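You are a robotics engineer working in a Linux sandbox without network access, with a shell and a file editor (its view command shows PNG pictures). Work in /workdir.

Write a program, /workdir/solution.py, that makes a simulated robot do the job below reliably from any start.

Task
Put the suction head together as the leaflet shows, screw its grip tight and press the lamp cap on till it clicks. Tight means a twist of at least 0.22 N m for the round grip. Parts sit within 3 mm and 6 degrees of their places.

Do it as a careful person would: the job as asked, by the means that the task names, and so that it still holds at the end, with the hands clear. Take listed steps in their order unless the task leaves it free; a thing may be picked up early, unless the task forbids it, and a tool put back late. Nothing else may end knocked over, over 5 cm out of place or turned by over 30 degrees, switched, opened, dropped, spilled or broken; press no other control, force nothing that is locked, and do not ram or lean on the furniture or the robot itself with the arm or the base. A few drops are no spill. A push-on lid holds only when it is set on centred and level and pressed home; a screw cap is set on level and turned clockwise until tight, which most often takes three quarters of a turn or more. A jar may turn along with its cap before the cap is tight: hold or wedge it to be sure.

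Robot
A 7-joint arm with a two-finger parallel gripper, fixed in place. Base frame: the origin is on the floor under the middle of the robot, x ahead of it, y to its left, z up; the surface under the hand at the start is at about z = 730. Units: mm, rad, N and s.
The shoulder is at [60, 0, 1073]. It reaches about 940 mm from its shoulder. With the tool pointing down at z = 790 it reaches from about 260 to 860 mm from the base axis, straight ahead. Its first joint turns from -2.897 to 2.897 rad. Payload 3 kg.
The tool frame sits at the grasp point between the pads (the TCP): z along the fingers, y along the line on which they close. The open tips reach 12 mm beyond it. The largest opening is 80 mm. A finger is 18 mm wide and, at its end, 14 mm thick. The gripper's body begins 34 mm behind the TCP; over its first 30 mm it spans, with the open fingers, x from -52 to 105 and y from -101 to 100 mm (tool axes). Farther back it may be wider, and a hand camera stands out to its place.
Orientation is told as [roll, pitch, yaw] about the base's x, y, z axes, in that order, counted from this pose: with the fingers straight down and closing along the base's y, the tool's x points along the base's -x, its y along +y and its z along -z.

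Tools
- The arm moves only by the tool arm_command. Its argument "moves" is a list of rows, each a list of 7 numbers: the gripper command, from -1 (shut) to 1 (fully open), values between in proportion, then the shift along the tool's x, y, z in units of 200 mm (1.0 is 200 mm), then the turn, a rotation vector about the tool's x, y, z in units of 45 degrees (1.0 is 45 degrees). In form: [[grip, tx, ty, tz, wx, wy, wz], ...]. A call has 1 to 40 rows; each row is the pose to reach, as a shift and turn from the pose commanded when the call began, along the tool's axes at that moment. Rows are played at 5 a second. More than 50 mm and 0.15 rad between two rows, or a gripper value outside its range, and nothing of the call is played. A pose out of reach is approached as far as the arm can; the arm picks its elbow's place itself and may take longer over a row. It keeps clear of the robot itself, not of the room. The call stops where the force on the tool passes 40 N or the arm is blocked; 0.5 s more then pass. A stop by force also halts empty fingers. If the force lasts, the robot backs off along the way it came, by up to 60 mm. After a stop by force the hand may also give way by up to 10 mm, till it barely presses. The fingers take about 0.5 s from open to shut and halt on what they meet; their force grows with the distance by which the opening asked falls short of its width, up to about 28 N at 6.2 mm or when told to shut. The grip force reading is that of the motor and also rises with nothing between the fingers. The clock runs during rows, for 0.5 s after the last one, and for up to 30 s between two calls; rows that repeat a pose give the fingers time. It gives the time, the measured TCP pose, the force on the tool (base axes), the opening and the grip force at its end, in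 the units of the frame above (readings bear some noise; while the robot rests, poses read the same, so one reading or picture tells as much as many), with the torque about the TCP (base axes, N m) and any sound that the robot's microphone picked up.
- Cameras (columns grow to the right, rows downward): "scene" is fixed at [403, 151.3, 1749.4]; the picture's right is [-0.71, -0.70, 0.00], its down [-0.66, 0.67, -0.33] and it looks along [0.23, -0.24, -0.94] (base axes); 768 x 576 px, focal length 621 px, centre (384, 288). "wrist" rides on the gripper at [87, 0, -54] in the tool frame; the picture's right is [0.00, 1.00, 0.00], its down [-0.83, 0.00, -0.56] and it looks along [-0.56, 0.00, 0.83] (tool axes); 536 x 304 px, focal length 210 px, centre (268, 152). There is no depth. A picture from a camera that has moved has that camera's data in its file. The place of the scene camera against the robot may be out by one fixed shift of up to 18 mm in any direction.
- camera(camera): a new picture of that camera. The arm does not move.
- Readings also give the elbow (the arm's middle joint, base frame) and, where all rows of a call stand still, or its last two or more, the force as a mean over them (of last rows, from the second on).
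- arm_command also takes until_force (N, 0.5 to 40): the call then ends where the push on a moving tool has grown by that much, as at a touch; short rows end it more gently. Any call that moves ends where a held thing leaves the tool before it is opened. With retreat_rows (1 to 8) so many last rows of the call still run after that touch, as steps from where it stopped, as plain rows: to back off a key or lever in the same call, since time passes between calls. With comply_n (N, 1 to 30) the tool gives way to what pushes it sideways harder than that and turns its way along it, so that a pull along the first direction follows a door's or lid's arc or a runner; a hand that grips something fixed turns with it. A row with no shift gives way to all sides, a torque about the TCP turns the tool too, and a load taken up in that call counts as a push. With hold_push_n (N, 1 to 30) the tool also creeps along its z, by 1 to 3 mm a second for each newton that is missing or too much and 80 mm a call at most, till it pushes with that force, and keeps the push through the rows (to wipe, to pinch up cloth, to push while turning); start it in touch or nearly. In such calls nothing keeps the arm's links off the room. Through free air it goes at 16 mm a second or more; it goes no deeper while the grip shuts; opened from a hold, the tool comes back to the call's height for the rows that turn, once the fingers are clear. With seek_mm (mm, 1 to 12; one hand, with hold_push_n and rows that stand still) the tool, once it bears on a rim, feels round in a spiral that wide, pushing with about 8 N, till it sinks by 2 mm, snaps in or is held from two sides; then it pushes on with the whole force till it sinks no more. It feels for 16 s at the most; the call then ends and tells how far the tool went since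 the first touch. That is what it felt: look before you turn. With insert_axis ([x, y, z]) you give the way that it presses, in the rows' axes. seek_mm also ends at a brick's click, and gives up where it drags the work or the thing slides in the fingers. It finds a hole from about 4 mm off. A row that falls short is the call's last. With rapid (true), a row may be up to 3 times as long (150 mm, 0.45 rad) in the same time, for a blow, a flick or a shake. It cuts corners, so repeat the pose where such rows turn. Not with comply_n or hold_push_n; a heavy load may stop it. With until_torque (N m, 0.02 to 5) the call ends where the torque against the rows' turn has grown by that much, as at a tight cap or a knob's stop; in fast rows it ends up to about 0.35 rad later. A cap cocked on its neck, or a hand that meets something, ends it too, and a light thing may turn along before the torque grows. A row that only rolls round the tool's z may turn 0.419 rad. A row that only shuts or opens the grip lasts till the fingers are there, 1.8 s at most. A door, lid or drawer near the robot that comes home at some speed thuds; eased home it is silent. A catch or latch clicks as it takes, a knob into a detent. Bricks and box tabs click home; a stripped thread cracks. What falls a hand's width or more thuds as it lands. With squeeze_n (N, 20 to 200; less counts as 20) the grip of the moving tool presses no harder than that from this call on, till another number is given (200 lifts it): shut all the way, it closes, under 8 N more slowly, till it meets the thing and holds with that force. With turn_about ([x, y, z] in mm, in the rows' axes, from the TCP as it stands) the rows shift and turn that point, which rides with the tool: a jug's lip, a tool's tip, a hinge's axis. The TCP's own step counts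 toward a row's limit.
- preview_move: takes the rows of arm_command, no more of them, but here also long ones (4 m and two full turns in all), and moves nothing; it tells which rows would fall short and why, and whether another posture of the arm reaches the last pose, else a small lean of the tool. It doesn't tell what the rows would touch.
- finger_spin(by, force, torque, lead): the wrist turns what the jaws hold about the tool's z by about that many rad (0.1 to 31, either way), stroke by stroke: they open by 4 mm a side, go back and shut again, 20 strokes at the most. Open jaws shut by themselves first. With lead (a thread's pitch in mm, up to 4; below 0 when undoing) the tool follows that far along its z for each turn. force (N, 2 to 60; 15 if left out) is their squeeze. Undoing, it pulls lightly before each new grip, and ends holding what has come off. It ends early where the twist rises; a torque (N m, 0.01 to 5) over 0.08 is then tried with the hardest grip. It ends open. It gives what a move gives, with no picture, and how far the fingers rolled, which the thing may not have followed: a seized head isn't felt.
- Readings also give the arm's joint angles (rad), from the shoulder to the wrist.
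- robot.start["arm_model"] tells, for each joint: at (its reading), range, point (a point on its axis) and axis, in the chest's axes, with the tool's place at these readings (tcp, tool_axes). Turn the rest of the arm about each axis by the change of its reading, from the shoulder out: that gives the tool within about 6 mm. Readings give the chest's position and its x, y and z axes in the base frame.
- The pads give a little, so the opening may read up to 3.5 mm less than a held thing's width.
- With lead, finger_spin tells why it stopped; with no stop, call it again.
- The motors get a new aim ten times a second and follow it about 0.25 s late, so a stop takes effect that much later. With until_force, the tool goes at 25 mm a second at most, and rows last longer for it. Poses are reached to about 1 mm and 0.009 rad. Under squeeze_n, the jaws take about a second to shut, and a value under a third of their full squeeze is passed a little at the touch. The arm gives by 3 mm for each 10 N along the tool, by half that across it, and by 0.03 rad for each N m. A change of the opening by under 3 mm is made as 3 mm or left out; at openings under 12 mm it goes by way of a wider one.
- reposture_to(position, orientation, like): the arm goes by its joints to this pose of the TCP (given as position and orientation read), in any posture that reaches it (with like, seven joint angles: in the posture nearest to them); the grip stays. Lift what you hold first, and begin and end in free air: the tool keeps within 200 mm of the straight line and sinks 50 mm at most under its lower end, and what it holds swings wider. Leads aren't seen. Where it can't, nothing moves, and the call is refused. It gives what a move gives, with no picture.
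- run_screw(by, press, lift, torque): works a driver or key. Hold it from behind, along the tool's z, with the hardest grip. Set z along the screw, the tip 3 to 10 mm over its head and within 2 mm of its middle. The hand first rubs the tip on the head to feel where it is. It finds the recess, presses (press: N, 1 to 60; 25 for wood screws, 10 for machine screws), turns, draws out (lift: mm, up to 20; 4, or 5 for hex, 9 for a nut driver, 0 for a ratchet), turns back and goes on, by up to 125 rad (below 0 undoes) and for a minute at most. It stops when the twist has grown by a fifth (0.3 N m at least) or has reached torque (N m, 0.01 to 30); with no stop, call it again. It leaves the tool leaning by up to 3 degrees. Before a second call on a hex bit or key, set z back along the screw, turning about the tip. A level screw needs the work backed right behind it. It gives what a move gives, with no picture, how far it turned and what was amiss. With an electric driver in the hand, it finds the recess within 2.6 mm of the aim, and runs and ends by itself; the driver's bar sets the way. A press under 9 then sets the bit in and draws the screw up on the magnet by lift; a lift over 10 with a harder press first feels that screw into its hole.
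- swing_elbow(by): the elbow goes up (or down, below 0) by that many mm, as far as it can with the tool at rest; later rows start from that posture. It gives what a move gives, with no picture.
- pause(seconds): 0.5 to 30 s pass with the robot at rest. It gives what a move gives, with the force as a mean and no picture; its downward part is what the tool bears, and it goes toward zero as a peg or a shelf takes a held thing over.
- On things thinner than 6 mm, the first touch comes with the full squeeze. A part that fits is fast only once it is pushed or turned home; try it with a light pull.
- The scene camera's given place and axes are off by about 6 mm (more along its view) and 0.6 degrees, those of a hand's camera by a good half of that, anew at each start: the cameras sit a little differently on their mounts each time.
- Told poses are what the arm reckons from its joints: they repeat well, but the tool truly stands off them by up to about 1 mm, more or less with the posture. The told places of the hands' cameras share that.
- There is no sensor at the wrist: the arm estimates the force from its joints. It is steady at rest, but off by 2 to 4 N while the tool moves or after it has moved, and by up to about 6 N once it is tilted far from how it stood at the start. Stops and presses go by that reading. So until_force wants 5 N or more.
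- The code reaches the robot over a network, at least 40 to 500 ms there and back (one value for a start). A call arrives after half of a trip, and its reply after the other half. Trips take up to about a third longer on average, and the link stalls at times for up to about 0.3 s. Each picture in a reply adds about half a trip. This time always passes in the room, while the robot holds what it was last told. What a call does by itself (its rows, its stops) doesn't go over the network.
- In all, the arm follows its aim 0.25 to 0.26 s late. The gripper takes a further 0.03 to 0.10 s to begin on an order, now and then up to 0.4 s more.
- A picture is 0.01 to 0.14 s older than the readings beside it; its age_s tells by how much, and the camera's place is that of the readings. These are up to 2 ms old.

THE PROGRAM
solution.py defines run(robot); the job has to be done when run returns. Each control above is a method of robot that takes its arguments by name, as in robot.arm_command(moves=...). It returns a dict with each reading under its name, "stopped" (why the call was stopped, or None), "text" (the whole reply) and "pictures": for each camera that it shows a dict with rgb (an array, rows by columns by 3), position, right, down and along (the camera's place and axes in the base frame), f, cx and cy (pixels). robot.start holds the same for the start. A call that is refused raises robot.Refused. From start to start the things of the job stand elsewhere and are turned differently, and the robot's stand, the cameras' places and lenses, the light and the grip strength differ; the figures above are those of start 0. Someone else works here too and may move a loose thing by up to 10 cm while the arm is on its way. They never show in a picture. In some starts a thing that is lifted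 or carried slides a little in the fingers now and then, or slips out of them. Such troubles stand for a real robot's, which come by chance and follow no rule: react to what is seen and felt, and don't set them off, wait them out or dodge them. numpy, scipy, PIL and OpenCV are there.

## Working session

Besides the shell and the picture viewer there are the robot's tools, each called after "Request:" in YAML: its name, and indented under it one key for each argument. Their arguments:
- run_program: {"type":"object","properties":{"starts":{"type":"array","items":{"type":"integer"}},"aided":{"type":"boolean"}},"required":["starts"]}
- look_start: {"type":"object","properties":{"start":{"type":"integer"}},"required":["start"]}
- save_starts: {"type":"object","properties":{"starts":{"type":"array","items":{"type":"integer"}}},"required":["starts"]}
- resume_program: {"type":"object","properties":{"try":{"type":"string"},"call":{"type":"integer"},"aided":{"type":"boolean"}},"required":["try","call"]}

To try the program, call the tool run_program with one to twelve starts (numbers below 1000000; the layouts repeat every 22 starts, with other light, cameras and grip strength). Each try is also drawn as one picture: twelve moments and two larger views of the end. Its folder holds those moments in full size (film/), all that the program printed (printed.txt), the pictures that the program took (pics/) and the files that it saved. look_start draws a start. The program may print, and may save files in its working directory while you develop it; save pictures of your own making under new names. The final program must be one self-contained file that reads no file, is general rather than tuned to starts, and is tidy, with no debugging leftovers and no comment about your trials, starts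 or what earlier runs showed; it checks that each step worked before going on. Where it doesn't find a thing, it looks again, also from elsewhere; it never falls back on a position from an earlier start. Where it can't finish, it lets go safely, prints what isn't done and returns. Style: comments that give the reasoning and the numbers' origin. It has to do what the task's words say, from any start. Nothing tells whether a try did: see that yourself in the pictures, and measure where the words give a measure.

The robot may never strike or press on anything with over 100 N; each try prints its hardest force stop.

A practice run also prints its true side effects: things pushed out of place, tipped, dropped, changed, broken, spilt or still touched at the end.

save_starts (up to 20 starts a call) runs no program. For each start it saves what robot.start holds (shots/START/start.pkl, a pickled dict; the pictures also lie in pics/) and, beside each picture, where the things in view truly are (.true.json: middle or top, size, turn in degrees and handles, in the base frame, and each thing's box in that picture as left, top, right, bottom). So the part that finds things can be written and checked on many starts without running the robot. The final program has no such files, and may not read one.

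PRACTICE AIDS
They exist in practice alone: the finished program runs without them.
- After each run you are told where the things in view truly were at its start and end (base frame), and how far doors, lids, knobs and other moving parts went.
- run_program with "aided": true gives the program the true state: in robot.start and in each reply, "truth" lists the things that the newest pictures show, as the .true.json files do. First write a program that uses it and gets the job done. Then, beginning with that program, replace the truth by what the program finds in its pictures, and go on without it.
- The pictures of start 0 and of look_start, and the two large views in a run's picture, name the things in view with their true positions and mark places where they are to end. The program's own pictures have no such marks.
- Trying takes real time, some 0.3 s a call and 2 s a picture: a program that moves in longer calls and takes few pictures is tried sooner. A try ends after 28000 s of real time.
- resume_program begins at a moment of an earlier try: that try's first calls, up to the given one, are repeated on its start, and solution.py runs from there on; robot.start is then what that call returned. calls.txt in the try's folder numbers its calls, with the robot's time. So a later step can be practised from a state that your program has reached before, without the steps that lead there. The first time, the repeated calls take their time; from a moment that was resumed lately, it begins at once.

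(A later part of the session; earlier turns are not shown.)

```bash
cd /workdir; cat src/70_shop.py; cat dev/ov.py
```

```text
# ----------------------------------------------------------------------------------------------
# Keeping track of the things on the bench, and moving the hand over them
# ----------------------------------------------------------------------------------------------

def without(things, *but):
    return [thing for thing in things if not any(thing is other for other in but)]


class Station:
    def __init__(self, robot):
        self.arm = Arm(robot)
        self.mount, self.gain = CAMERA, 1.0     # the hand camera's true pose, and its colour cast
        self.bench = self.chassis = None
        self.loose, self.built = [], {}         # parts on the bench; parts in place, by their step
        self.held = None                        # the part in the jaws, posed in the tool frame
        self.last_left = np.zeros(3)            # where a part was last set down or lost

    # What is where

    def things(self, *but):
        every = [*self.bench.leaflet, *self.bench.fixtures, self.chassis, *self.built.values(), *self.loose]
        return without(every, *but)

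    def room(self, *but):
        return Room(self.bench, self.things(*but))

    def carried(self, tool=None):
        """The held part in the base frame, as a list of one or none."""
        tool = self.arm.pose if tool is None else tool
        return [self.held.at(tool @ self.held.frame)] if self.held else []

    def missing(self):
        have = [thing.kind for thing in [*self.loose, *self.built.values(), *self.carried()]]
        return [kind for kind, (count, _) in KIT.items() for _ in range(count - have.count(kind))]

    # Moving

    def free_height(self, tool, ceiling=None):
        """The TCP's height at which the hand and its load pass 14 mm over all but the leaflet."""
        ceiling = ceiling or max(thing.top for thing in self.things(*self.bench.leaflet))
        lowest = min(thing.bottom for thing in [Thing(hand(80), tool), *self.carried(tool)])
        return tool[2, 3] + ceiling + 14 - lowest

    def route(self, goal):
        """Straight up, across and straight down; by way of the chassis if the leaflet is between."""
        start = self.arm.aim
        if norm((goal - start)[:2]) < 0.5:
            return [goal]
        height = max(self.free_height(tool) for tool in [start, *self.arm.path(start, [goal], 200)])
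        up, down, between = climb(start, height), climb(goal, height)[::-1], []
        if self.bench.leaflet:
            room = Room(self.bench, self.bench.leaflet)
            if min(room.gap(tool, 80) for tool in self.arm.path(up[-1], down[:1], 40)) < 8:
                middle = self.bench.frame[:3, 3] * [1, 1, 0] + height * UP
                between = [pose(middle, tool[:3, :3]) for tool in (start, goal)]
        return up + between + down + [goal]

    def travel(self, goal):
        self.arm.go(*self.route(goal))

    def can_travel(self, *goals):
        return self.arm.reaches(*self.route(goals[0]), *goals[1:])

    def unwind(self, allowed=0.6):
        """The elbow drifts aside from move to move, and the wrist then runs out of range."""
        if abs(self.arm.joints[2]) > allowed:
            dbg('  unwind', self.arm.joints)
            tool = hub(azimuth(self.arm.aim[:3, 3]), 1000)
            self.travel(hub(azimuth(tool[:3, 3]), max(self.free_height(tool) + 50, 1000)))
            with contextlib.suppress(self.arm.robot.Refused):
                self.arm.raise_elbow()

    # Looking

    def view(self):
        """The place told with a picture is off by about 2 mm, so it is reckoned from the tool's."""
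        picture = self.arm.picture('wrist')
        dbg_record(picture)
        jaws = Thing(fingers(max(self.arm.width, 0)), self.arm.pose)
        return View(picture, self.arm.pose @ self.mount, jaws, self.gain)

    def look_at(self, point, distance, yaw, tilt=0.0, part=None):
        """A picture of a point from about that side, or from the nearest side that shows it."""
        others, room = self.things(part), self.room()
        spots = apply(part.frame, part.shape.corners) if part else point[None]
        # For a close look the hand may come down between known things, but not to where a loose
        # part could have been moved meanwhile.
        heights = [SHAPES[step.kind].high[2] for step in STEPS if step not in self.built]
        ceilings = [None] + [BOARD_Z + max(heights, default=0)] * bool(part)
        options = []
        for turn, tip, ceiling in itertools.product(range(-150, 151, 25), (15, 0, -15, -30), ceilings):
            axes = tool_turn(yaw + rad(turn), tilt + rad(tip))
            tool, gaze = pose(point - axes @ (EYE + distance * GAZE), axes), axes @ GAZE
            back = max(self.free_height(tool, ceiling) - tool[2, 3], 0) / -gaze[2]
            tool = shifted(tool, -back * gaze)
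            if within_reach(tool):
                blocked = hidden(apply(tool, EYE), spots, others).mean() if part else 0
                options.append((abs(turn) / 40 + abs(tip) / 12 + back / 60 * bool(part) + 8 * blocked, tool))
        for _, tool in sorted(options, key=lambda option: option[0])[:50]:
            if room.gap(tool, 80) > 12 and self.can_travel(tool):
                self.travel(tool)
                return self.view()
        raise Trouble('there is no place in reach from which to look')

    def set_up(self):
        """Finds the board, then the chassis and the hand camera's errors, then the parts."""
        picture = self.arm.robot.start['pictures']['scene']
        for side in (1, -1, 0):                 # if the arm hides the board, it steps aside
            frame = find_board(picture)
            if frame is not None:
                break
            self.arm.go(pose([300, 300 * side, 1050], tool_turn(side * 0.9)))
            picture = self.arm.picture('scene')
        else:
            raise Trouble('the board is not to be seen')
        yaw = heading(frame) + np.pi / 2
        for attempt in range(3):
            self.bench, self.chassis = Bench(frame), Thing(SHAPES['chassis'], frame, 'chassis')
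            self.arm.set_jaws(Arm.FULL)
            # Three sides tell the camera's shift, which turns with the hand, from the chassis's.
            # Views aimed past the chassis tell the camera's roll from the chassis's turn.
            views = [self.look_at(apply(frame, [0, *aim]), distance + 20 * attempt, yaw + rad(turn), rad(tilt))
                     for aim, distance, turn, tilt in
                     (((0, DECK), 310, 0, 20), ((0, DECK), 215, 0, 30), ((0, DECK), 220, -75, 0),
                      ((0, DECK), 220, 75, 0), ((110, 0), 310, 0, 15), ((-160, 0), 310, 0, 15))]
            balance = white_balance(views[0].image)
            self.gain = self.gain * balance
            for view in views:
                view.image *= balance
            self.mount = calibrate(self.chassis, views)
            dbg('mount', inverse(CAMERA) @ self.mount, 'chassis', self.chassis, np.degrees(heading(self.chassis.frame)), [agreement(self.chassis, [view], []) for view in views])
            if min(agreement(self.chassis, [view], []) for view in views) > 0.5:
                self.bench = Bench(self.chassis.frame)
                return self.survey(views[:4])
        raise Trouble('the chassis is not to be seen')

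    def survey(self, views=()):
        """Looks over the whole board, then from other places as long as a part is missing."""
        self.arm.set_jaws(Arm.FULL)
        views, yaw = list(views), heading(self.bench.frame) + np.pi / 2
        for tour in TOURS:
            views += [self.look_at(apply(self.bench.frame, [u, v, 0]), 310, yaw + rad(turn), rad(15))
                      for u, v, turn in tour]
            if not self.bench.leaflet:
                self.bench.add_leaflet(views)
            self.review(views, aloft=tour is not TOURS[0])
            if not self.missing():
                break
            self.unwind()

    def review(self, views, wanted=None, aloft=False):
        """Checks the loose parts that the views show well; finds anew those that are not there.

        The wanted part is always found anew. With aloft, a part that does not fit well as resting
        on the bench is also looked for on other things. Returns the parts that were found.
        """
        gone = [wanted] if wanted else []
        least = 0.5 if self.missing() else 0.35             # a poor fit may be the missing part
        for part in without(self.loose, wanted):
            others = self.things(part)
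            clear = [view for view in views if view.shows_well(part, others)]
            if clear:
                seen = fit_edges(part, clear, others, (2, 2, 0.3, 0, 0, 2), wide=4)
                if agreement(seen, clear, others) < least:
                    dbg('  gone', part, agreement(seen, clear, others))
                    gone.append(part)
        self.loose = without(self.loose, *gone)
        evidence, found = Evidence(views, self.things()), []
        for kind in self.missing():
            hints = [part.frame for part in gone if part.kind == kind]
            hints += [self.bench.frame @ pose(slot) for slot in PANEL_SLOTS if kind == 'panel']
            part, share = find(kind, evidence, self.bench, hints)
            if aloft and share < 0.6:
                raised, better = find(kind, evidence, self.bench, hints, aloft)
                part = raised if better > share + 0.1 else part
            if part:
                evidence.explain(part)
                found.append(part)
        self.loose += found
        dbg_views('review', views if len(views) < 4 else [], found, self.things())
        return found

    def urgency(self, part):
        """First a part that has got onto the chassis, then one just set down, then upright ones."""
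        on_chassis = self.chassis.distance(at_height(pose(part.middle), BOARD_Z)[:3, 3]) < 5
        return (not on_chassis, norm(part.middle - self.last_left) > 40, round(lean(part.frame)),
                norm(part.middle - self.chassis.middle))

    def locate(self, kind, tried, near=None):
        """A loose part of a kind, from two close pictures; each try looks from new sides."""
        self.arm.set_jaws(Arm.FULL)
        for attempt in range(tried, tried + 5):
            self.unwind()
            if kind in self.missing():
                self.survey()
            parts = [part for part in self.loose if part.kind == kind]
            if not parts:
                break
            part = min(parts, key=self.urgency if near is None else lambda part: norm(part.middle - near))
            yaw, turns, tilt = azimuth(part.middle) + rad(40) * attempt, (-35, 45), 0
            if abs(part.frame[2, 2]) < 0.7:     # only its ends tell which way round it lies
                yaw = np.arctan2(part.frame[1, 2], part.frame[0, 2]) - rad(15) * (attempt % 3)
                turns, tilt = (20, 190), -15
            views = [self.look_at(part.middle, 150 + part.shape.reach * 0.7, yaw + rad(turn), rad(tilt), part)
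                     for turn in turns]
            for seen in self.review(views, part, aloft=True):
                if seen.kind == kind and norm(seen.middle - part.middle) < 25:
                    return seen
        raise Trouble(f'no {kind} is to be found')

    def check_chassis(self, view):
        """The jig is loose on the board, so it is measured again and what it bears goes with it."""
        others = self.things(self.chassis) + self.carried()
        seen = fit_edges(self.chassis, [view], others, (0.7, 0.7, 0.4, 0, 0, 0.3))
        if agreement(seen, [view], others) < 0.55:
            shoved = fit_edges(self.chassis, [view], others, (5, 5, 0.4, 0, 0, 2), wide=14)
            seen = max(seen, shoved, key=lambda thing: agreement(thing, [view], others))
        dbg('  chassis', inverse(self.bench.frame) @ seen.frame, agreement(seen, [view], others))
        if agreement(seen, [view], others) > 0.35:
            for part in self.built.values():
                part.frame = seen.frame @ inverse(self.chassis.frame) @ part.frame
            self.chassis.frame = seen.frame
# usage: ov.py RUN n1 n2 ...  [c=x0,y0,x1,y1] [n=cols] [s=scale]
import sys,glob,cv2,numpy as np
run=sys.argv[1]; run=run if '/' in run else glob.glob(f'/workdir/runs/{run}')[0]
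crop=None; nc=2; sc=1; ims=[]
for a in sys.argv[2:]:
    if a.startswith('c='): crop=[int(v) for v in a[2:].split(',')]
    elif a.startswith('n='): nc=int(a[2:])
    elif a.startswith('s='): sc=float(a[2:])
for a in sys.argv[2:]:
    if '=' in a: continue
    for f in sorted(glob.glob(f'{run}/o{int(a):03d}_*.jpg') if a.isdigit() else glob.glob(f'{run}/o*{a}*.jpg')):
        im=cv2.imread(f)
        if crop: im=im[crop[1]:crop[3],crop[0]:crop[2]].copy()
        im=cv2.resize(im,None,fx=sc,fy=sc,interpolation=cv2.INTER_AREA if sc<1 else cv2.INTER_CUBIC)
        cv2.putText(im,f.split('/')[-1][:-4],(4,16),0,.5,(255,255,0),1); ims.append(im)
while len(ims)%nc: ims.append(ims[0]*0)
cv2.imwrite('/workdir/pics/v.png',np.vstack([np.hstack(ims[i:i+nc]) for i in range(0,len(ims),nc)]))
```

```bash
cd /workdir; ls runs/026_start80 | grep -E "^o" | sed -n 1,400p | tr '\n' ' ' | cut -c1-6000; cat src/95_dev.py
```

```text
o001_review_mount.jpg o002_review_mount.jpg o003_above_mount.jpg o004_held_mount.jpg o005_hover_mount.jpg o006_hover_mount.jpg o007_seated_mount.jpg o008_review_cup.jpg o009_review_cup.jpg o010_above_cup.jpg o011_held_cup.jpg o012_hover_cup.jpg o013_hover_cup.jpg o014_seated_cup.jpg o015_review_motor.jpg o016_review_motor.jpg o017_above_motor.jpg o018_held_motor.jpg o019_review_motor.jpg o020_review_motor.jpg o021_above_motor.jpg o022_held_motor.jpg o023_hover_motor.jpg o024_hover_motor.jpg o025_seated_motor.jpg o026_review_filter.jpg o027_review_filter.jpg o028_above_filter.jpg o029_held_filter.jpg o030_hover_filter.jpg o031_hover_filter.jpg o032_seated_filter.jpg o033_review_impeller.jpg o034_review_impeller.jpg o035_above_impeller.jpg o036_held_impeller.jpg o037_hover_impeller.jpg o038_hover_impeller.jpg o039_seated_impeller.jpg o040_review_cell.jpg o041_review_cell.jpg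 o042_above_cell.jpg o043_held_cell.jpg o044_hover_cell.jpg o045_hover_cell.jpg o046_seated_cell.jpg o047_review_cell.jpg o048_review_cell.jpg o049_above_cell.jpg o050_held_cell.jpg o051_hover_cell.jpg o052_hover_cell.jpg o053_seated_cell.jpg o054_review_cell.jpg o055_review_cell.jpg o056_above_cell.jpg o057_held_cell.jpg o058_hover_cell.jpg o059_hover_cell.jpg o060_seated_cell.jpg o061_review_cell.jpg o062_review_cell.jpg o063_above_cell.jpg o064_held_cell.jpg o065_review_cell.jpg o066_review_cell.jpg o067_above_cell.jpg o068_held_cell.jpg o069_review_cell.jpg o070_review_cell.jpg o071_above_cell.jpg o072_held_cell.jpg o073_hover_cell.jpg o074_hover_cell.jpg o075_seated_cell.jpg o076_review_cell.jpg o077_review_cell.jpg o078_above_cell.jpg o079_held_cell.jpg o080_review_cell.jpg o081_review_cell.jpg o082_above_cell.jpg o083_held_cell.jpg o084_review_cell.jpg o085_review_cell.jpg o086_above_cell.jpg o087_held_cell.jpg o088_hover_cell.jpg o089_hover_cell.jpg o090_seated_cell.jpg o091_review_bar.jpg o092_review_bar.jpg o093_above_bar.jpg o094_held_bar.jpg o095_hover_bar.jpg o096_hover_bar.jpg o097_seated_bar.jpg o098_review_panel.jpg o099_review_panel.jpg o100_above_panel.jpg o101_held_panel.jpg o102_held_panel.jpg o103_hover_panel.jpg o104_hover_panel.jpg o105_seated_panel.jpg o106_review_panel.jpg o107_review_panel.jpg o108_above_panel.jpg o109_held_panel.jpg o110_hover_panel.jpg o111_hover_panel.jpg o112_seated_panel.jpg o113_review_cover.jpg o114_review_cover.jpg o115_above_cover.jpg o116_held_cover.jpg o117_hover_cover.jpg o118_hover_cover.jpg o119_seated_cover.jpg o120_review_grip.jpg o121_review_grip.jpg o122_above_grip.jpg o123_held_grip.jpg o124_hover_grip.jpg o125_hover_grip.jpg o126_hover_grip.jpg o127_hover_grip.jpg o128_hover_grip.jpg o129_hover_grip.jpg o130_review_panel.jpg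 o131_review_panel.jpg o132_above_panel.jpg o133_held_panel.jpg o134_held_panel.jpg o135_review_panel.jpg o136_review_panel.jpg o137_review_panel.jpg o138_review_panel.jpg o139_above_panel.jpg o140_held_panel.jpg o141_review_panel.jpg o142_review_panel.jpg o143_above_panel.jpg o144_held_panel.jpg o145_review_filter.jpg o146_review_filter.jpg o147_above_filter.jpg o148_review_filter.jpg o149_review_filter.jpg o150_above_filter.jpg o151_review_filter.jpg o152_review_filter.jpg o153_review_filter.jpg o154_review_filter.jpg o155_above_filter.jpg o156_review_filter.jpg o157_review_filter.jpg o158_above_filter.jpg o159_review_filter.jpg o160_review_filter.jpg o161_review_filter.jpg o162_review_filter.jpg o163_review_cap.jpg o164_review_cap.jpg o165_review_filter.jpg o166_review_filter.jpg o167_review_filter.jpg o168_review_filter.jpg o169_review_filter.jpg o170_review_filter.jpg o171_review_cup.jpg o172_review_cup.jpg o173_review_cup.jpg o174_review_cup.jpg o175_review_cover.jpg o176_review_cover.jpg o177_above_cover.jpg o178_held_cover.jpg o179_review_cup.jpg o180_review_cup.jpg o181_review_cup.jpg o182_review_cup.jpg o183_review_cup.jpg o184_review_cup.jpg o185_review_cup.jpg o186_review_cup.jpg o187_review_filter.jpg o188_review_filter.jpg o189_review_filter.jpg o190_review_filter.jpg o191_review_cup.jpg o192_review_cup.jpg o193_above_cup.jpg o194_held_cup.jpg o195_hover_cup.jpg o196_hover_cup.jpg o197_seated_cup.jpg o198_review_filter.jpg o199_review_filter.jpg o200_review_filter.jpg o201_review_filter.jpg o202_review_filter.jpg o203_review_filter.jpg o204_above_filter.jpg o205_held_filter.jpg o206_hover_filter.jpg o207_hover_filter.jpg o208_seated_filter.jpg o209_review_bar.jpg o210_review_bar.jpg o211_review_bar.jpg o212_review_bar.jpg o213_review_panel.jpg o214_review_panel.jpg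 o215_above_panel.jpg o216_held_panel.jpg o217_review_bar.jpg o218_review_bar.jpg o219_above_bar.jpg o220_held_bar.jpg o221_review_bar.jpg o222_review_bar.jpg o223_above_bar.jpg o224_held_bar.jpg o225_review_bar.jpg o226_review_bar.jpg o227_above_bar.jpg o228_held_bar.jpg o229_hover_bar.jpg o230_hover_bar.jpg o231_seated_bar.jpg o232_review_panel.jpg o233_review_panel.jpg o234_above_panel.jpg o235_held_panel.jpg o236_held_panel.jpg o237_hover_panel.jpg o238_hover_panel.jpg o239_seated_panel.jpg o240_review_panel.jpg o241_review_panel.jpg o242_above_panel.jpg o243_held_panel.jpg o244_hover_panel.jpg o245_hover_panel.jpg o246_seated_panel.jpg o247_review_cover.jpg o248_review_cover.jpg o249_above_cover.jpg o250_held_cover.jpg o251_hover_cover.jpg o252_hover_cover.jpg o253_seated_cover.jpg o254_review_grip.jpg o255_review_grip.jpg o256_above_grip.jpg o257_held_grip.jpg o258_hover_grip.jpg o259_hover_grip.jpg o260_seated_grip.jpg o261_seated_grip.jpg o262_seated_grip.jpg o263_review_cap.jpg o264_review_cap.jpg o265_above_cap.jpg o266_held_cap.jpg o267_hover_cap.jpg o268_hover_cap.jpg o269_seated_cap.jpg 


import time, traceback, os, pickle
_D = dict(job=None, t0=time.time(), n=0, views=[], snaps={})
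def _fmt(a):
    if isinstance(a, Thing):
        return f'{a.kind}@{np.round(a.middle, 1).tolist()}/{np.degrees(lean(a.frame)):.0f}'
    if isinstance(a, np.ndarray) and a.shape == (4, 4):
        return f'{np.round(a[:3, 3], 2).tolist()}r{np.round(np.degrees(rotvec(level(a) if 0 else a)), 1).tolist()}'
    if isinstance(a, (np.ndarray, list, tuple)):
        try: return str(np.round(np.array(a, float), 2).tolist()).replace(' ', '')
        except Exception: return str(a)
    if isinstance(a, (float, np.floating)): return f'{a:.2f}'
    return str(a)
def dbg(*a):
    j = _D['job']
    with open('log.txt' if j else '/tmp/log.txt', 'a') as f:
        f.write(f"{j.arm.reply['t'] if j else 0:.0f} " + ' '.join(_fmt(x).replace(', ', ',') for x in a) + '\n')
def dbg_change(a, b, tool):
    A, B = inverse(tool) @ a.frame, inverse(tool) @ b.frame
    return _fmt((B - A)[:3, 3]) + 'r' + _fmt(np.degrees(rotvec(B @ inverse(A))).round(1))
def dbg_grasp(j, part, grasp, opening):
    tool = part.frame @ grasp.in_part
    dbg(' grasp', part, 'pitch', round(np.degrees(angle_between(grasp.in_part[:3, 2], -UP))), 'at', grasp.in_part[:3, 3].round(1), 'w', grasp.width, opening, 'yaw', round(np.degrees(split_turn(tool)[1])), 'tilt', round(np.degrees(norm(split_turn(tool)[0]))), 'gap', j.room(part).gap(tool, opening), 'strain', strain(tool))
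def dbg_text(r):
    skip = ('t:', 'position', 'orientation', 'force', 'ft_torque', 'grip_width', 'grasp_force', 'joint', 'elbow', 'chest')
    return ' | '.join(l for l in r['text'].split('\n') if not l.startswith(skip))
def dbg_record(picture):
    j = _D['job']
    pack = lambda ts: [(t.kind, t.frame.copy()) for t in ts]
    _D['views'].append(dict(t=j.arm.reply['t'], tool=j.arm.pose.copy(), width=j.arm.width, mount=j.mount, gain=j.gain, things=pack(j.things()), held=pack(j.carried()), key=picture['position']))
class _Counter:
    def __init__(s, robot): s._r, s.n = robot, 0
    def __getattr__(s, k):
        a = getattr(s._r, k)
        if k in ('start', 'Refused'): return a
        def call(**kw):
            s.n += 1
            return a(**kw)
        return call
def dbg_snapshot(j):
    pack = lambda ts: [(t.kind, t.frame.copy()) for t in ts]
    n = j.arm.robot.n + _D.get('n0', 0)
    dbg('  call', n)
    _D['snaps'][n] = dict(mount=j.mount, gain=j.gain, bench=j.bench.frame, fixtures=pack(j.bench.fixtures + j.bench.leaflet), chassis=j.chassis.frame.copy(), loose=pack(j.loose),
        built={STEPS.index(s): t.frame.copy() for s, t in j.built.items()}, held=pack([j.held] if j.held else []), aim=j.arm.aim.copy(), opening=j.arm.opening, reply={k: v for k, v in j.arm.reply.items() if k not in ('pictures', 'truth')}, last=j.last_left)
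def dbg_restore(j, s):
    shapes = dict({n: v[0] for n, v in FIXTURES.items()}, leaflet=LEAFLET[0], foot=WEDGE, wedge=WEDGE, **SHAPES)
    un = lambda l: [Thing(shapes[k], f, k) for k, f in l]
    j.mount, j.gain, j.bench, j.chassis = s['mount'], s['gain'], Bench(s['bench']), Thing(SHAPES['chassis'], s['chassis'], 'chassis')
    j.bench.fixtures, j.loose, j.held, j.last_left = un(s['fixtures']), un(s['loose']), (un(s['held']) + [None])[0], s['last']
    j.bench.fixtures, j.bench.leaflet = Bench(s['bench']).fixtures, j.bench.fixtures[-2:]; j.done = [STEPS[n] for n in s['built']]
    j.built = {STEPS[n]: Thing(SHAPES[STEPS[n].kind], f, STEPS[n].kind) for n, f in s['built'].items()}
    j.arm.aim, j.arm.opening = s['aim'], s['opening']
def dbg_drop(j, when):
    key = (j.held.kind, when)
    if key in DROP:
        h = DROP.pop(key); dbg('DEV DROP', key)
        if when == 'lift': j.arm.slide(h * UP)
        else: j.arm.slide(np.array(h, float))
        j.arm.set_jaws(j.arm.width + 6); j.arm.set_jaws(0)
ONLY = None; RESUME = None; DROP = {}; PLANS = {}
SIDES = dict(
    under=lambda s, u: 2 if abs(u[1]) > 0.7 and not s.round else round(angle_between(u, -UP) / rad(90)),
    flat=lambda s, u: 0 if abs(u[2]) < .7 and (s.round or abs(u[0]) > .7) else 1,
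    side=lambda s, u: 0 if abs(u[1]) > .7 else 1 if abs(u[0]) > .7 else 2)
def dbg_lay(job, kind, how):
    global turns_to_go
    dbg('DEV LAY', kind, how)
    if how == 'drag':
        job.drag(job.locate(kind, 0)); job.locate(kind, 0); return
    old, turns_to_go = turns_to_go, SIDES[how]; landing.cache_clear(); step = Step('none', 0, 0, 0)
    try:
        for _ in range(6):
            part = job.locate(kind, 0)
            if turns_to_go(part.shape, part.frame[2, :3]) == 0: break
            if job.pick(step, part): job.put_down(functools.partial(job.gets_on, step))
    except Trouble as e:
        dbg('DEV TROUBLE', e); job.empty_hand()
    finally:
        turns_to_go = old; landing.cache_clear(); job.tried = []
def dbg_start(job):
    _D['job'] = job
    job.arm.robot = _Counter(job.arm.robot)
    cam = job.arm.robot.start['pictures']['scene']['position'] if not RESUME else [0, 0, 0]
    plan = next((p for k, p in PLANS.items() if norm(np.subtract(k, cam)) < 0.3), {})
    only = plan.get('only', ONLY); DROP.update(plan.get('drop', {}))
    if only: STEPS[:] = [s for s in STEPS if s.kind in only]
    assemble = job.assemble
    def prepared():
        for kind, how in plan.get('lay', []): dbg_lay(job, kind, how)
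        assemble()
    job.assemble = prepared
    if RESUME:
        _D['n0'] = RESUME[0]; dbg_restore(job, RESUME[1]); job.set_up = lambda: None
def dbg_views(tag, views, things, others):
    for v in views:
        if not things or not _D['job']: continue
        im = cv2.resize(np.clip(v.image * 1.4, 0, 255).astype(np.uint8)[..., ::-1], None, fx=2, fy=2, interpolation=cv2.INTER_CUBIC)
        for t in things:
            m = EdgeMatch(v, t, [o for o in others if o is not t and norm(o.middle - t.middle) > 3], 1.5)
            for u, w in zip(v.project(m.points), m.weights(1.2)):
                cv2.circle(im, (int((u[0] + .5) * 2), int((u[1] + .5) * 2)), 1, (0, 255, 255) if w > .3 else (0, 0, 255), -1)
        im = np.ascontiguousarray(im[::-1, ::-1]); _D['n'] += 1
        name = f"o{_D['n']:03d}_{tag}_{things[-1].kind}"
        cv2.putText(im, f"{name} t={_D['job'].arm.reply['t']:.0f}", (300, 590), 0, .8, (255, 255, 0), 2)
        cv2.imwrite(name + '.jpg', im, [1, 88])
_run = run
def run(robot):
    if RESUME and 'position' not in robot.start: robot.start.update(RESUME[1]['reply'])
    try:
        _run(robot)
    except Exception:
        dbg('CRASH', traceback.format_exc()); print(traceback.format_exc()[-100:])
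    pickle.dump(_D['snaps'], open('snaps.pkl', 'wb'))
    pickle.dump(_D['views'], open('views.pkl', 'wb'))
    dbg('END real', time.time() - _D['t0'], 'todo', len(_D['job'].todo()))
```

```bash
cd /workdir; python3 dev/ov.py 026_start80 112 117 118 119 124 125 s=0.8
```

```text
(no output)
```

View /workdir/pics/v.png

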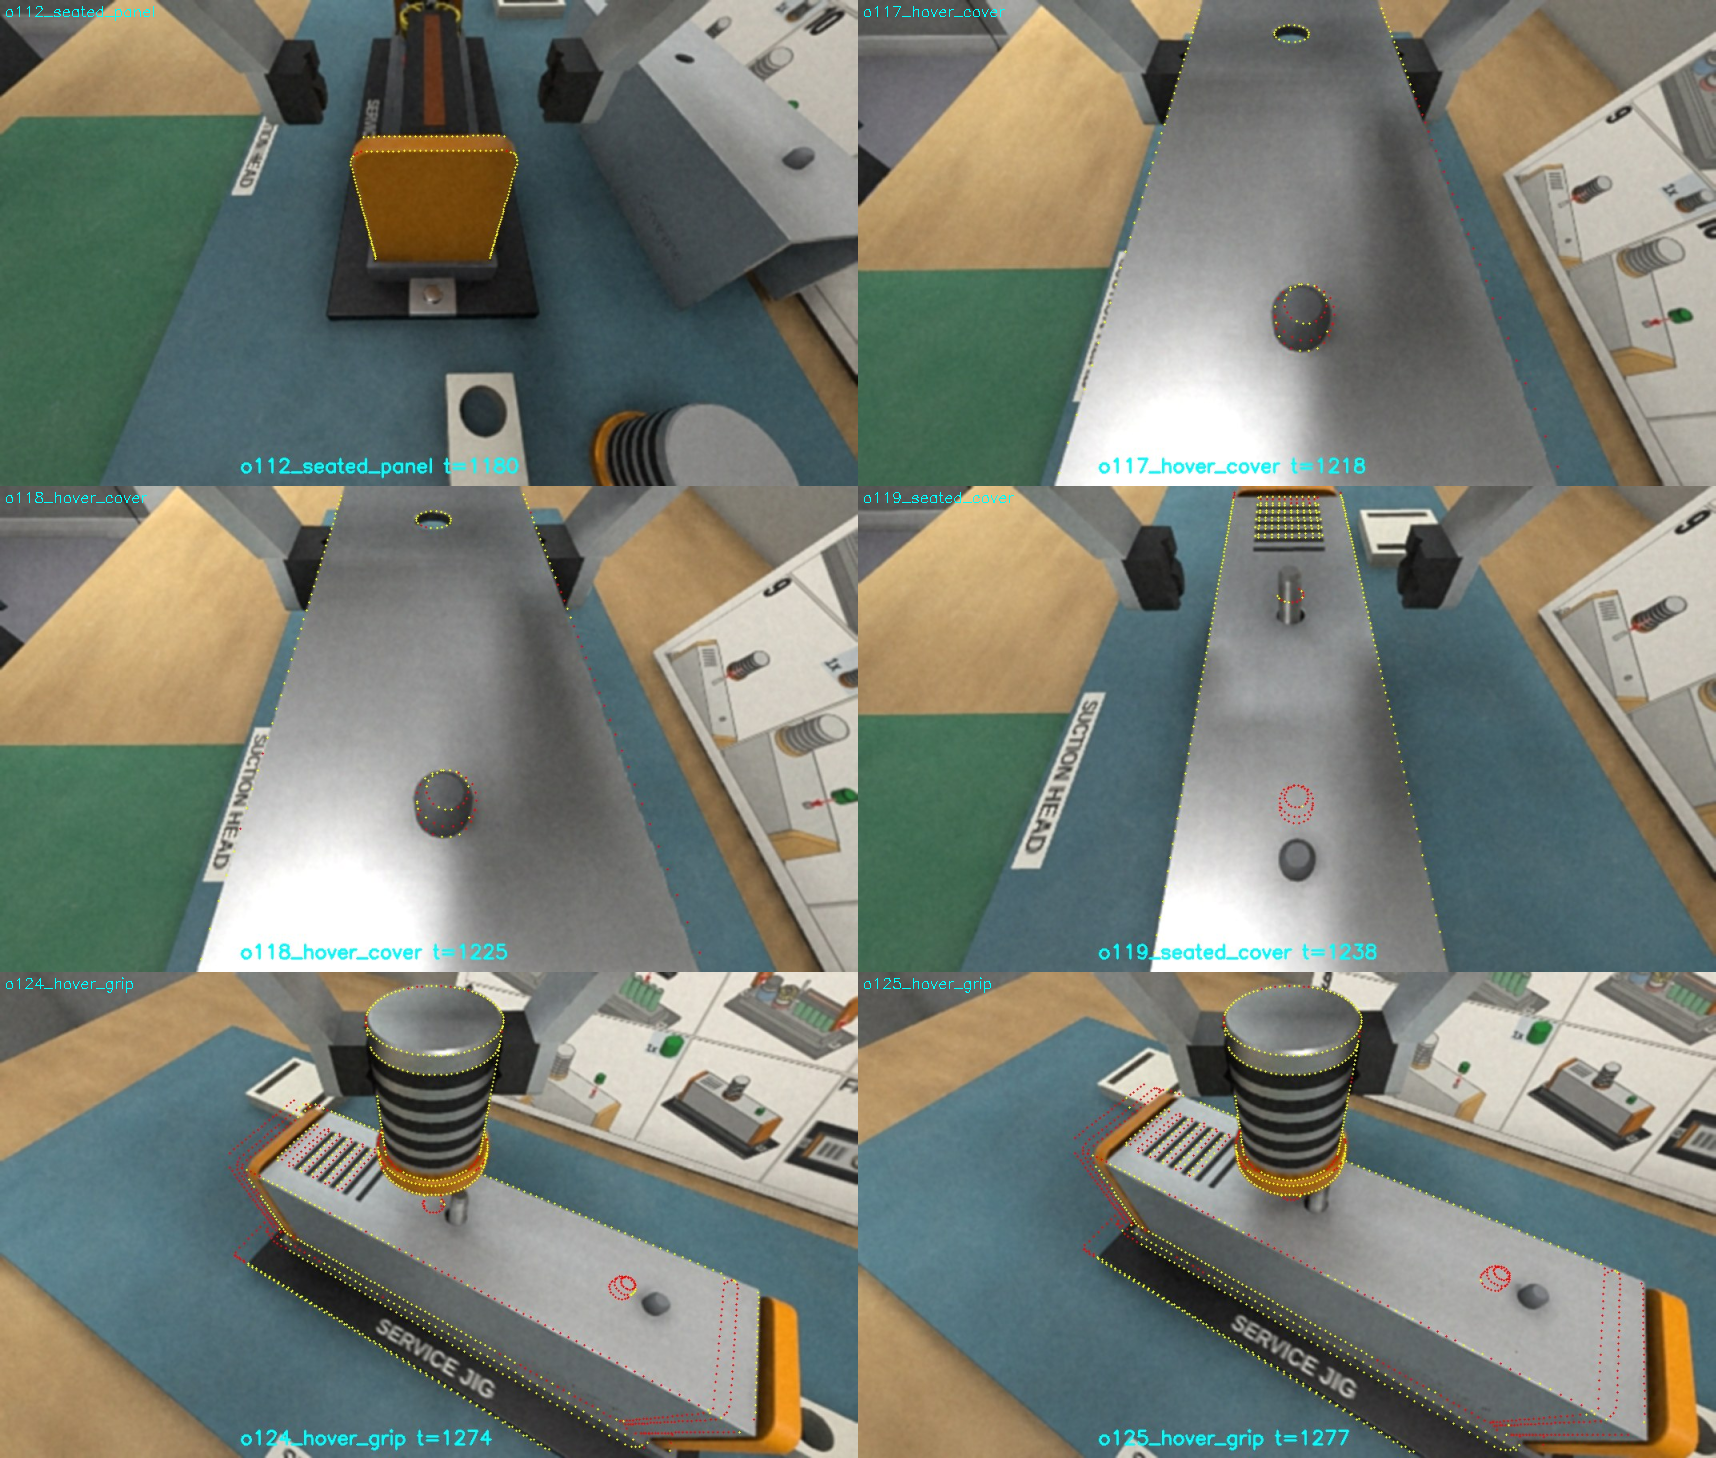

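```bash
cd /workdir; cat src/40_fit.py; cat src/30_shapes.py; cat dev/load.py
```

```text
# ----------------------------------------------------------------------------------------------
# Pictures, and the exact fit of a shape to their edges
# ----------------------------------------------------------------------------------------------

class View:
    """A picture with its camera's pose, whose axes point right, down and along the view."""

    def __init__(self, picture, frame, hand=None, gain=1.0):
        self.frame = frame
        self.focal = picture['f']
        self.centre = np.array([picture['cx'], picture['cy']]) - 0.5
        self.image = cv2.GaussianBlur((picture['rgb'] * gain).astype(np.float32), (0, 0), 0.7)
        self.size = np.array(self.image.shape[1::-1])
        self.hand = hand                        # the fingers, which show in the hand camera

    def colours(self):
        return colour_scores(self.image)

    @property
    def eye(self):
        return self.frame[:3, 3]

    def project(self, points):
        local = (points - self.eye) @ self.frame[:3, :3]
        return self.centre + self.focal * local[..., :2] / np.maximum(local[..., 2:], 1.0)

    def rays(self, pixels):
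        flat = (pixels - self.centre) / self.focal
        return np.concatenate([flat, np.ones_like(flat[..., :1])], -1) @ self.frame[:3, :3].T

    def shows(self, pixels, border=0):
        return ((pixels >= border) & (pixels <= self.size - 1 - border)).all(-1)

    def sample(self, pixels):
        if not len(pixels):
            return np.zeros(pixels.shape[:2] + (3,))
        pixels = pixels.astype(np.float32)
        return cv2.remap(self.image, pixels[..., 0], pixels[..., 1], cv2.INTER_CUBIC,
                         borderMode=cv2.BORDER_REPLICATE)

    def sees(self, points, things):
        """Which points are in the picture, and neither behind a thing nor behind the fingers."""
        seen = self.shows(self.project(points), 3)
        seen[seen] = ~hidden(self.eye, points[seen], [*things, self.hand] if self.hand else things)
        return seen

    def shows_well(self, thing, others):
        corners = apply(thing.frame, thing.shape.corners)
        return norm(thing.middle - self.eye) < 330 and self.sees(corners, others).mean() > 0.75


class Edges:
    """The picture's nearest clear edges at some pixels, looked for across the given directions."""

    def __init__(self, view, pixels, along, search):
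        self.along, self.across = along, along[:, ::-1] * [1, -1]
        # The change of colour over one pixel, in quarter-pixel steps across each edge.
        steps = np.arange(-search - 0.75, search + 0.76, 0.25)
        line = pixels[:, None] + steps[:, None] * self.across[:, None]
        colours = sum(view.sample(line + k * along[:, None]) for k in (-1, 0, 1)) / 3
        change, steps = norm(colours[:, 4:] - colours[:, :-4], axis=2), steps[3:-3]
        left, here, right = change[:, :-2], change[:, 1:-1], change[:, 2:]
        peaks = here * ((here >= left) & (here > right))
        pick = np.arange(len(pixels)), (np.sqrt(peaks) * np.exp(-(steps / search) ** 2)).argmax(1)
        bend = np.minimum(left[pick] - 2 * here[pick] + right[pick], -1e-6)
        between = np.clip((left[pick] - right[pick]) / bend / 2, -0.5, 0.5)
        self.offset, self.strength, self.profile = steps[pick[1]] + 0.25 * between, peaks[pick], here
        self.pixels = pixels + self.offset[:, None] * self.across

    def weights(self, scale):
        """Faint edges (grain gives up to 3 grey levels a pixel) and far ones count for little."""
        return np.clip((self.strength - 2.5) / 5, 0, 1) / (1 + (self.offset / scale) ** 2) ** 2


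class EdgeMatch(Edges):
    """The edges of a thing in one view, or only its rims (those that run across the picture)."""

    def __init__(self, view, thing, others, search, rims=False):
        depth = max(norm(thing.middle - view.eye), 60)
        gap = max(2.5 * depth / view.focal, thing.shape.reach / 40)
        points, tangents = thing.shape.edges(apply(inverse(thing.frame), view.eye), gap)
        points, tangents = apply(thing.frame, points), tangents @ thing.frame[:3, :3].T
        pixels = view.project(points)
        along = view.project(points + 0.1 * tangents) - pixels
        keep = view.sees(points, others) & (norm(along, axis=1) > 0.02 * view.focal / depth)
        if rims:
            keep &= np.abs(unit(along)[:, 0]) > 0.45
        super().__init__(view, pixels[keep], unit(along[keep]), search)
        self.points = points[keep]
        # How far an edge moves across itself in the picture for each mm that its point moves.
        local = (self.points - view.eye) @ view.frame[:3, :3]
        inward = -(self.across * local[:, :2]).sum(1, keepdims=True) / local[:, 2:]
        self.slope = np.hstack([self.across, inward]) * view.focal / local[:, 2:] @ view.frame[:3, :3].T

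    def rows(self, pivot):
        """The offsets' change with a shift of the thing and with its turn about the pivot."""
        return np.hstack([self.slope, np.cross(self.points - pivot, self.slope)])


class Landmarks:
    """The clear edges of a held part. It rides with the camera, so they stay put unless it slides.

    The sides of a round part are left out: they mirror the room, and a slide hardly moves them.
    """

    def __init__(self, view, part):
        match = EdgeMatch(view, part, [], 1.5, rims=part.shape.round)
        clear = match.weights(1.5) > 0.5
        self.pixels, self.along = match.pixels[clear], match.along[clear]

    def persist(self, view):
        """Some fade against a new background, but a swivel takes all those far from the pads."""
        if len(self.pixels) < 6:
            return False
        kept = Edges(view, self.pixels, self.along, 1.5).weights(1.0) > 0.3
        rows = self.pixels[:, 1]
        upper, rims = rows < (rows.min() + rows.max()) / 2, np.abs(self.along[:, 0]) > 0.45
        shares = [kept[group].mean() for group in (upper, ~upper, upper & rims, ~upper & rims) if group.sum() > 5]
        dbg('   marks', kept.mean(), shares, len(kept))
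        return kept.mean() > 0.5 and min(shares, default=1) > 0.2


def nudged(frame, steps, pivot):
    """The frame after a shift and a turn about the pivot (six numbers), or after each of many."""
    turns = rotation(steps[..., 3:])
    out = np.tile(np.eye(4), steps.shape[:-1] + (1, 1))
    out[..., :3, :3] = turns @ frame[:3, :3]
    out[..., :3, 3] = pivot + turns @ (frame[:3, 3] - pivot) + steps[..., :3]
    return out


def best_of(score, spread, rounds, count):
    """Random search for six numbers round zero, narrowing on the best eighth of each round."""
    centre = np.zeros(6)
    for _ in range(rounds):
        tries = centre + spread * RANDOM.normal(size=(count, 6)) * (np.arange(count) > 0)[:, None]
        best = tries[np.argsort(-score(tries))[:count // 8]]
        centre, spread = best.mean(0), 0.3 * spread + 0.7 * best.std(0)
    return centre


def fit_edges(thing, views, others, slack, axes=np.eye(3), pivot=None, wide=0, rims=False):
    """Moves a thing onto its edges in the views.

    slack: how far it may plausibly be from where it is now, as three shifts (mm) along the
    axes and three turns (degrees) about them, through the pivot. Zero holds it fast.
    wide: first search so many pixels for the pose that has most edges, not the nearest ones.
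    """
    pivot = thing.middle if pivot is None else pivot
    basis = np.kron(np.eye(2), axes) * np.r_[slack[:3], rad(slack[3:])]
    moved, amount = thing, np.zeros(6)
    for search in [wide, wide] * bool(wide) + [2.5, 2, 1.5, 1.5]:
        matches = [EdgeMatch(view, moved, others, search, rims) for view in views]
        rows = np.vstack([m.rows(pivot + (basis @ amount)[:3]) for m in matches]) @ basis
        if search == wide:
            profiles = np.sqrt(np.minimum(np.vstack([m.profile for m in matches]), 20))

            def score(tries):
                at = (4 * (tries @ rows.T + search) + 0.5).clip(0, 8 * search).astype(int)
                return profiles[np.arange(len(rows)), at].sum(1) - ((amount + tries) ** 2).sum(1)

            amount = amount + best_of(score, 1.0, rounds=7, count=400)
        else:
            offsets = np.concatenate([m.offset for m in matches])
            weighted = rows.T * np.concatenate([m.weights(0.7 * search) for m in matches])
            amount = amount + np.linalg.solve(weighted @ rows + np.eye(6), weighted @ offsets - amount)
        moved = thing.at(nudged(thing.frame, basis @ amount, pivot))
    return moved


def edge_support(thing, views, others, rims=False):
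    """For each edge point that should show, from 0 to 1: whether the pictures have it there."""
    return np.concatenate([EdgeMatch(view, thing, others, 1.5, rims).weights(1.2) for view in views])


def agreement(thing, views, others, rims=False):
    """The share of its edges that the pictures have: 0.55 to 0.9 when right, about 0.2 by chance."""
    support = edge_support(thing, views, others, rims)
    return support.sum() / (len(support) + 3)


# ----------------------------------------------------------------------------------------------
# Shapes: every thing is a few rods and boxes in its own frame, with the origin under its middle.
# ----------------------------------------------------------------------------------------------

def spread(low, high, gap):
    """Middles of equal steps of about that gap, and the step's length."""
    count = max(1, int(round((high - low) / gap)))
    return low + (np.arange(count) + 0.5) * (high - low) / count, (high - low) / count


def slab(origin, rays, low, high):
    """Where rays enter and leave the space between two planes, as multiples of the rays."""
    rays = np.where(np.abs(rays) < 1e-9, 1e-9, rays)
    a, b = (low - origin) / rays, (high - origin) / rays
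    return np.minimum(a, b), np.maximum(a, b)


class Rod:
    """An upright cylinder. One of no height is a mark on a face, such as a hole's mouth."""

    def __init__(self, radius, z0, z1, colour, x=0.0, top=None):
        self.radius, self.colour, self.top = radius, colour, top or colour
        self.flat = z1 == z0
        z0, z1 = (z0 - 0.1, z1 + 0.1) if self.flat else (z0, z1)
        self.axis = np.array([x, 0.0, 0.0])
        self.low, self.high = np.array([x - radius, -radius, z0]), np.array([x + radius, radius, z1])
        self.foot = max(z0, 1.5)                # every part's foot has a chamfer of that height

    def ring(self, count):
        angles = (np.arange(count) + 0.5) * 2 * np.pi / count
        return np.stack([np.cos(angles), np.sin(angles), 0 * angles], 1)

    def corners(self):
        return np.vstack([self.axis + self.radius * self.ring(16) + z * UP
                          for z in (self.low[2], self.high[2])])

    def faces(self, gap):
        """Yields (points, normals, area for each point, colour)."""
        out = self.ring(max(6, int(2 * np.pi * self.radius / gap)))
        heights, step = spread(self.low[2], self.high[2], gap)
        for z in [] if self.flat else heights:
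            yield (self.axis + self.radius * out + z * UP, out,
                   2 * np.pi * self.radius * step / len(out), self.colour)
        radii, step = spread(0, self.radius, gap)
        for r in radii:
            out = self.ring(max(3, int(2 * np.pi * r / gap)))
            for z, side, colour in ((self.low[2], -1, self.colour), (self.high[2], 1, self.top)):
                yield (self.axis + r * out + z * UP, 0 * out + side * UP,
                       2 * np.pi * r * step / len(out), colour)

    def edges(self, eye, gap):
        """Yields (points, tangents) of the rims and of the outline as seen from the eye."""
        out = self.ring(max(20, int(2 * np.pi * self.radius / gap)))
        for z in [(self.low[2] + self.high[2]) / 2] if self.flat else [self.foot, self.high[2]]:
            yield self.axis + self.radius * out + z * UP, np.cross(UP, out)
        away = eye[:2] - self.axis[:2]
        if not self.flat and norm(away) > 1.5 * self.radius:
            heights = spread(self.foot, self.high[2], gap)[0][:, None] * UP
            for side in (1, -1):
                angle = np.arctan2(away[1], away[0]) + side * np.arccos(self.radius / norm(away))
                foot = self.axis + self.radius * np.array([np.cos(angle), np.sin(angle), 0])
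                yield foot + heights, 0 * heights + UP

    def distance(self, points):
        out = np.stack([norm(points[..., :2] - self.axis[:2], axis=-1) - self.radius,
                        np.maximum(self.low[2] - points[..., 2], points[..., 2] - self.high[2])], -1)
        return norm(np.maximum(out, 0), axis=-1) + np.minimum(out.max(-1), 0)

    def crossing(self, origin, rays):
        enter, leave = slab(origin[2], rays[:, 2], self.foot, self.high[2])
        o, d = origin[:2] - self.axis[:2], rays[:, :2]
        a, b = (d * d).sum(1) + 1e-12, d @ o
        root = np.sqrt(np.maximum(b * b - a * (o @ o - self.radius ** 2), 0))
        return np.maximum(enter, (-b - root) / a), np.minimum(leave, (-b + root) / a)


class Box:
    """A box given by its spans along x, y and z. One of no height is a mark on a face."""

    def __init__(self, xs, ys, zs, colour):
        self.colour = colour
        self.flat = zs[0] == zs[1]
        spans = np.sort([xs, ys, np.add(zs, (-0.1, 0.1)) if self.flat else zs], axis=1).astype(float)
        self.low, self.high = spans[:, 0], spans[:, 1]

    def corners(self):
        return np.array(list(itertools.product(*zip(self.low, self.high))))

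    def grid(self, gap, fixed):
        """Points over the axes that are not fixed, and the measure that each stands for."""
        spans = [([fixed[k]], 1) if k in fixed else spread(self.low[k], self.high[k], gap)
                 for k in range(3)]
        points = np.stack(np.meshgrid(*[s[0] for s in spans]), -1).reshape(-1, 3)
        return points, np.prod([s[1] for s in spans])

    def faces(self, gap):
        for k in [2] if self.flat else range(3):
            for side, bound in ((-1, self.low), (1, self.high)):
                points, area = self.grid(gap, {k: bound[k]})
                yield points, 0 * points + side * np.eye(3)[k], area, self.colour

    def edges(self, eye, gap):
        for k in range(2 if self.flat else 3):
            i, j = [n for n in range(3) if n != k]
            bounds = [(self.low[n], self.high[n]) for n in (i, j)]
            if self.flat:
                bounds[1] = [np.mean(bounds[1])]
            for a, b in itertools.product(*bounds):
                points = self.grid(gap, {i: a, j: b})[0]
                yield points, 0 * points + np.eye(3)[k]

    def distance(self, points):
        out = np.maximum(self.low - points, points - self.high)
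        return norm(np.maximum(out, 0), axis=-1) + np.minimum(out.max(-1), 0)

    def crossing(self, origin, rays):
        enter, leave = slab(origin, rays, self.low, self.high)
        return enter.max(1), leave.min(1)


class Plate(Box):
    """A box whose outline has its two top corners rounded by 6 mm."""

    def edges(self, eye, gap):
        for points, tangents in super().edges(eye, gap):
            out = points - np.clip(points, self.low + [0, 6, 0], self.high - [0, 6, 6])
            corner = (np.abs(out[:, 1:]) > 0).all(1)
            points[corner] += 6 * unit(out[corner]) - out[corner]
            keep = ~corner | (tangents[:, 0] == 0)
            tangents[corner] = np.cross([1, 0, 0], unit(out[corner]))
            yield points[keep], tangents[keep]


class Shape:
    def __init__(self, *solids):
        self.solids = solids
        self.corners = np.vstack([s.corners() for s in solids])
        self.low, self.high = self.corners.min(0), self.corners.max(0)
        self.middle, self.reach = (self.low + self.high) / 2, norm(self.high - self.low) / 2
        self.round = all(isinstance(s, Rod) for s in solids)
        self.colours = {s.colour for s in solids}
        self.skins = {}

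    def skin(self, gap):
        """Points on the outer surface with their normals, areas and colours."""
        if gap not in self.skins:
            rows = [(p, n, np.full(len(p), a), np.full(len(p), COLOUR[c]))
                    for s in self.solids for p, n, a, c in s.faces(gap)]
            points, normals, areas, colours = (np.concatenate(r) for r in zip(*rows))
            outer = self.distance(points + 0.05 * normals) > 0
            self.skins[gap] = points[outer], normals[outer], areas[outer], colours[outer]
        return self.skins[gap]

    def crust(self):
        """Points all over the surface and close together on the edges, to test for clashes."""
        rims = [points for solid in self.solids for points, _ in solid.edges(solid.low + 99 * UP, 3 + self.reach // 120)]
        return np.vstack([self.skin(7 + self.reach // 60)[0], *rims])

    def distance(self, points):
        return np.min([s.distance(points) for s in self.solids], axis=0)

    def resting_up(self, up):
        """Of the directions that point up when the shape lies on a side, the one nearest to this."""
        if self.round:
            return unit(up * ([0, 0, 1] if abs(up[2]) > 0.7 else [1, 1, 0]))
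        return unit(up * np.eye(3)[np.abs(up).argmax()])

    def hides(self, eye, points):
        """Which points have a solid between them and the eye (both in the shape's frame)."""
        rays = points - eye
        slack = 0.8 / norm(rays, axis=1)        # a point on the surface does not hide itself
        hidden = np.zeros(len(points), bool)
        for solid in self.solids:
            if not solid.flat:
                enter, leave = solid.crossing(eye, rays)
                hidden |= np.minimum(leave, 1) - np.maximum(enter, 0) > slack
        return hidden

    def edges(self, eye, gap):
        """The edges that show from the eye: points and tangents."""
        rows = [edge for solid in self.solids for edge in solid.edges(eye, gap)]
        points, tangents = (np.vstack(r) for r in zip(*rows))
        shown = ~self.hides(eye, points)
        return points[shown], tangents[shown]


class Thing:
    """A shape at a place."""

    def __init__(self, shape, frame, kind=None):
        self.shape, self.frame, self.kind = shape, frame, kind

    def at(self, frame):
        return Thing(self.shape, frame, self.kind)

    @property
    def middle(self):
        return apply(self.frame, self.shape.middle)

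    @property
    def top(self):
        return apply(self.frame, self.shape.corners)[:, 2].max()

    @property
    def bottom(self):
        return apply(self.frame, self.shape.corners)[:, 2].min()

    def distance(self, points):
        return self.shape.distance(apply(inverse(self.frame), points))


def hidden(eye, points, things):
    """Which points lie behind one of the things, as seen from the eye."""
    out = np.zeros(len(points), bool)
    rays = unit(points - eye)
    for thing in things:
        if (norm(np.cross(rays, thing.middle - eye), axis=1) < thing.shape.reach).any():
            back = inverse(thing.frame)
            out |= thing.shape.hides(apply(back, eye), apply(back, points))
    return out
import glob as _g
for f in sorted(_g.glob('/workdir/src/[0-9]*.py'))+['/workdir/dev/common.py']: exec(compile(open(f).read(),f,'exec'))
```

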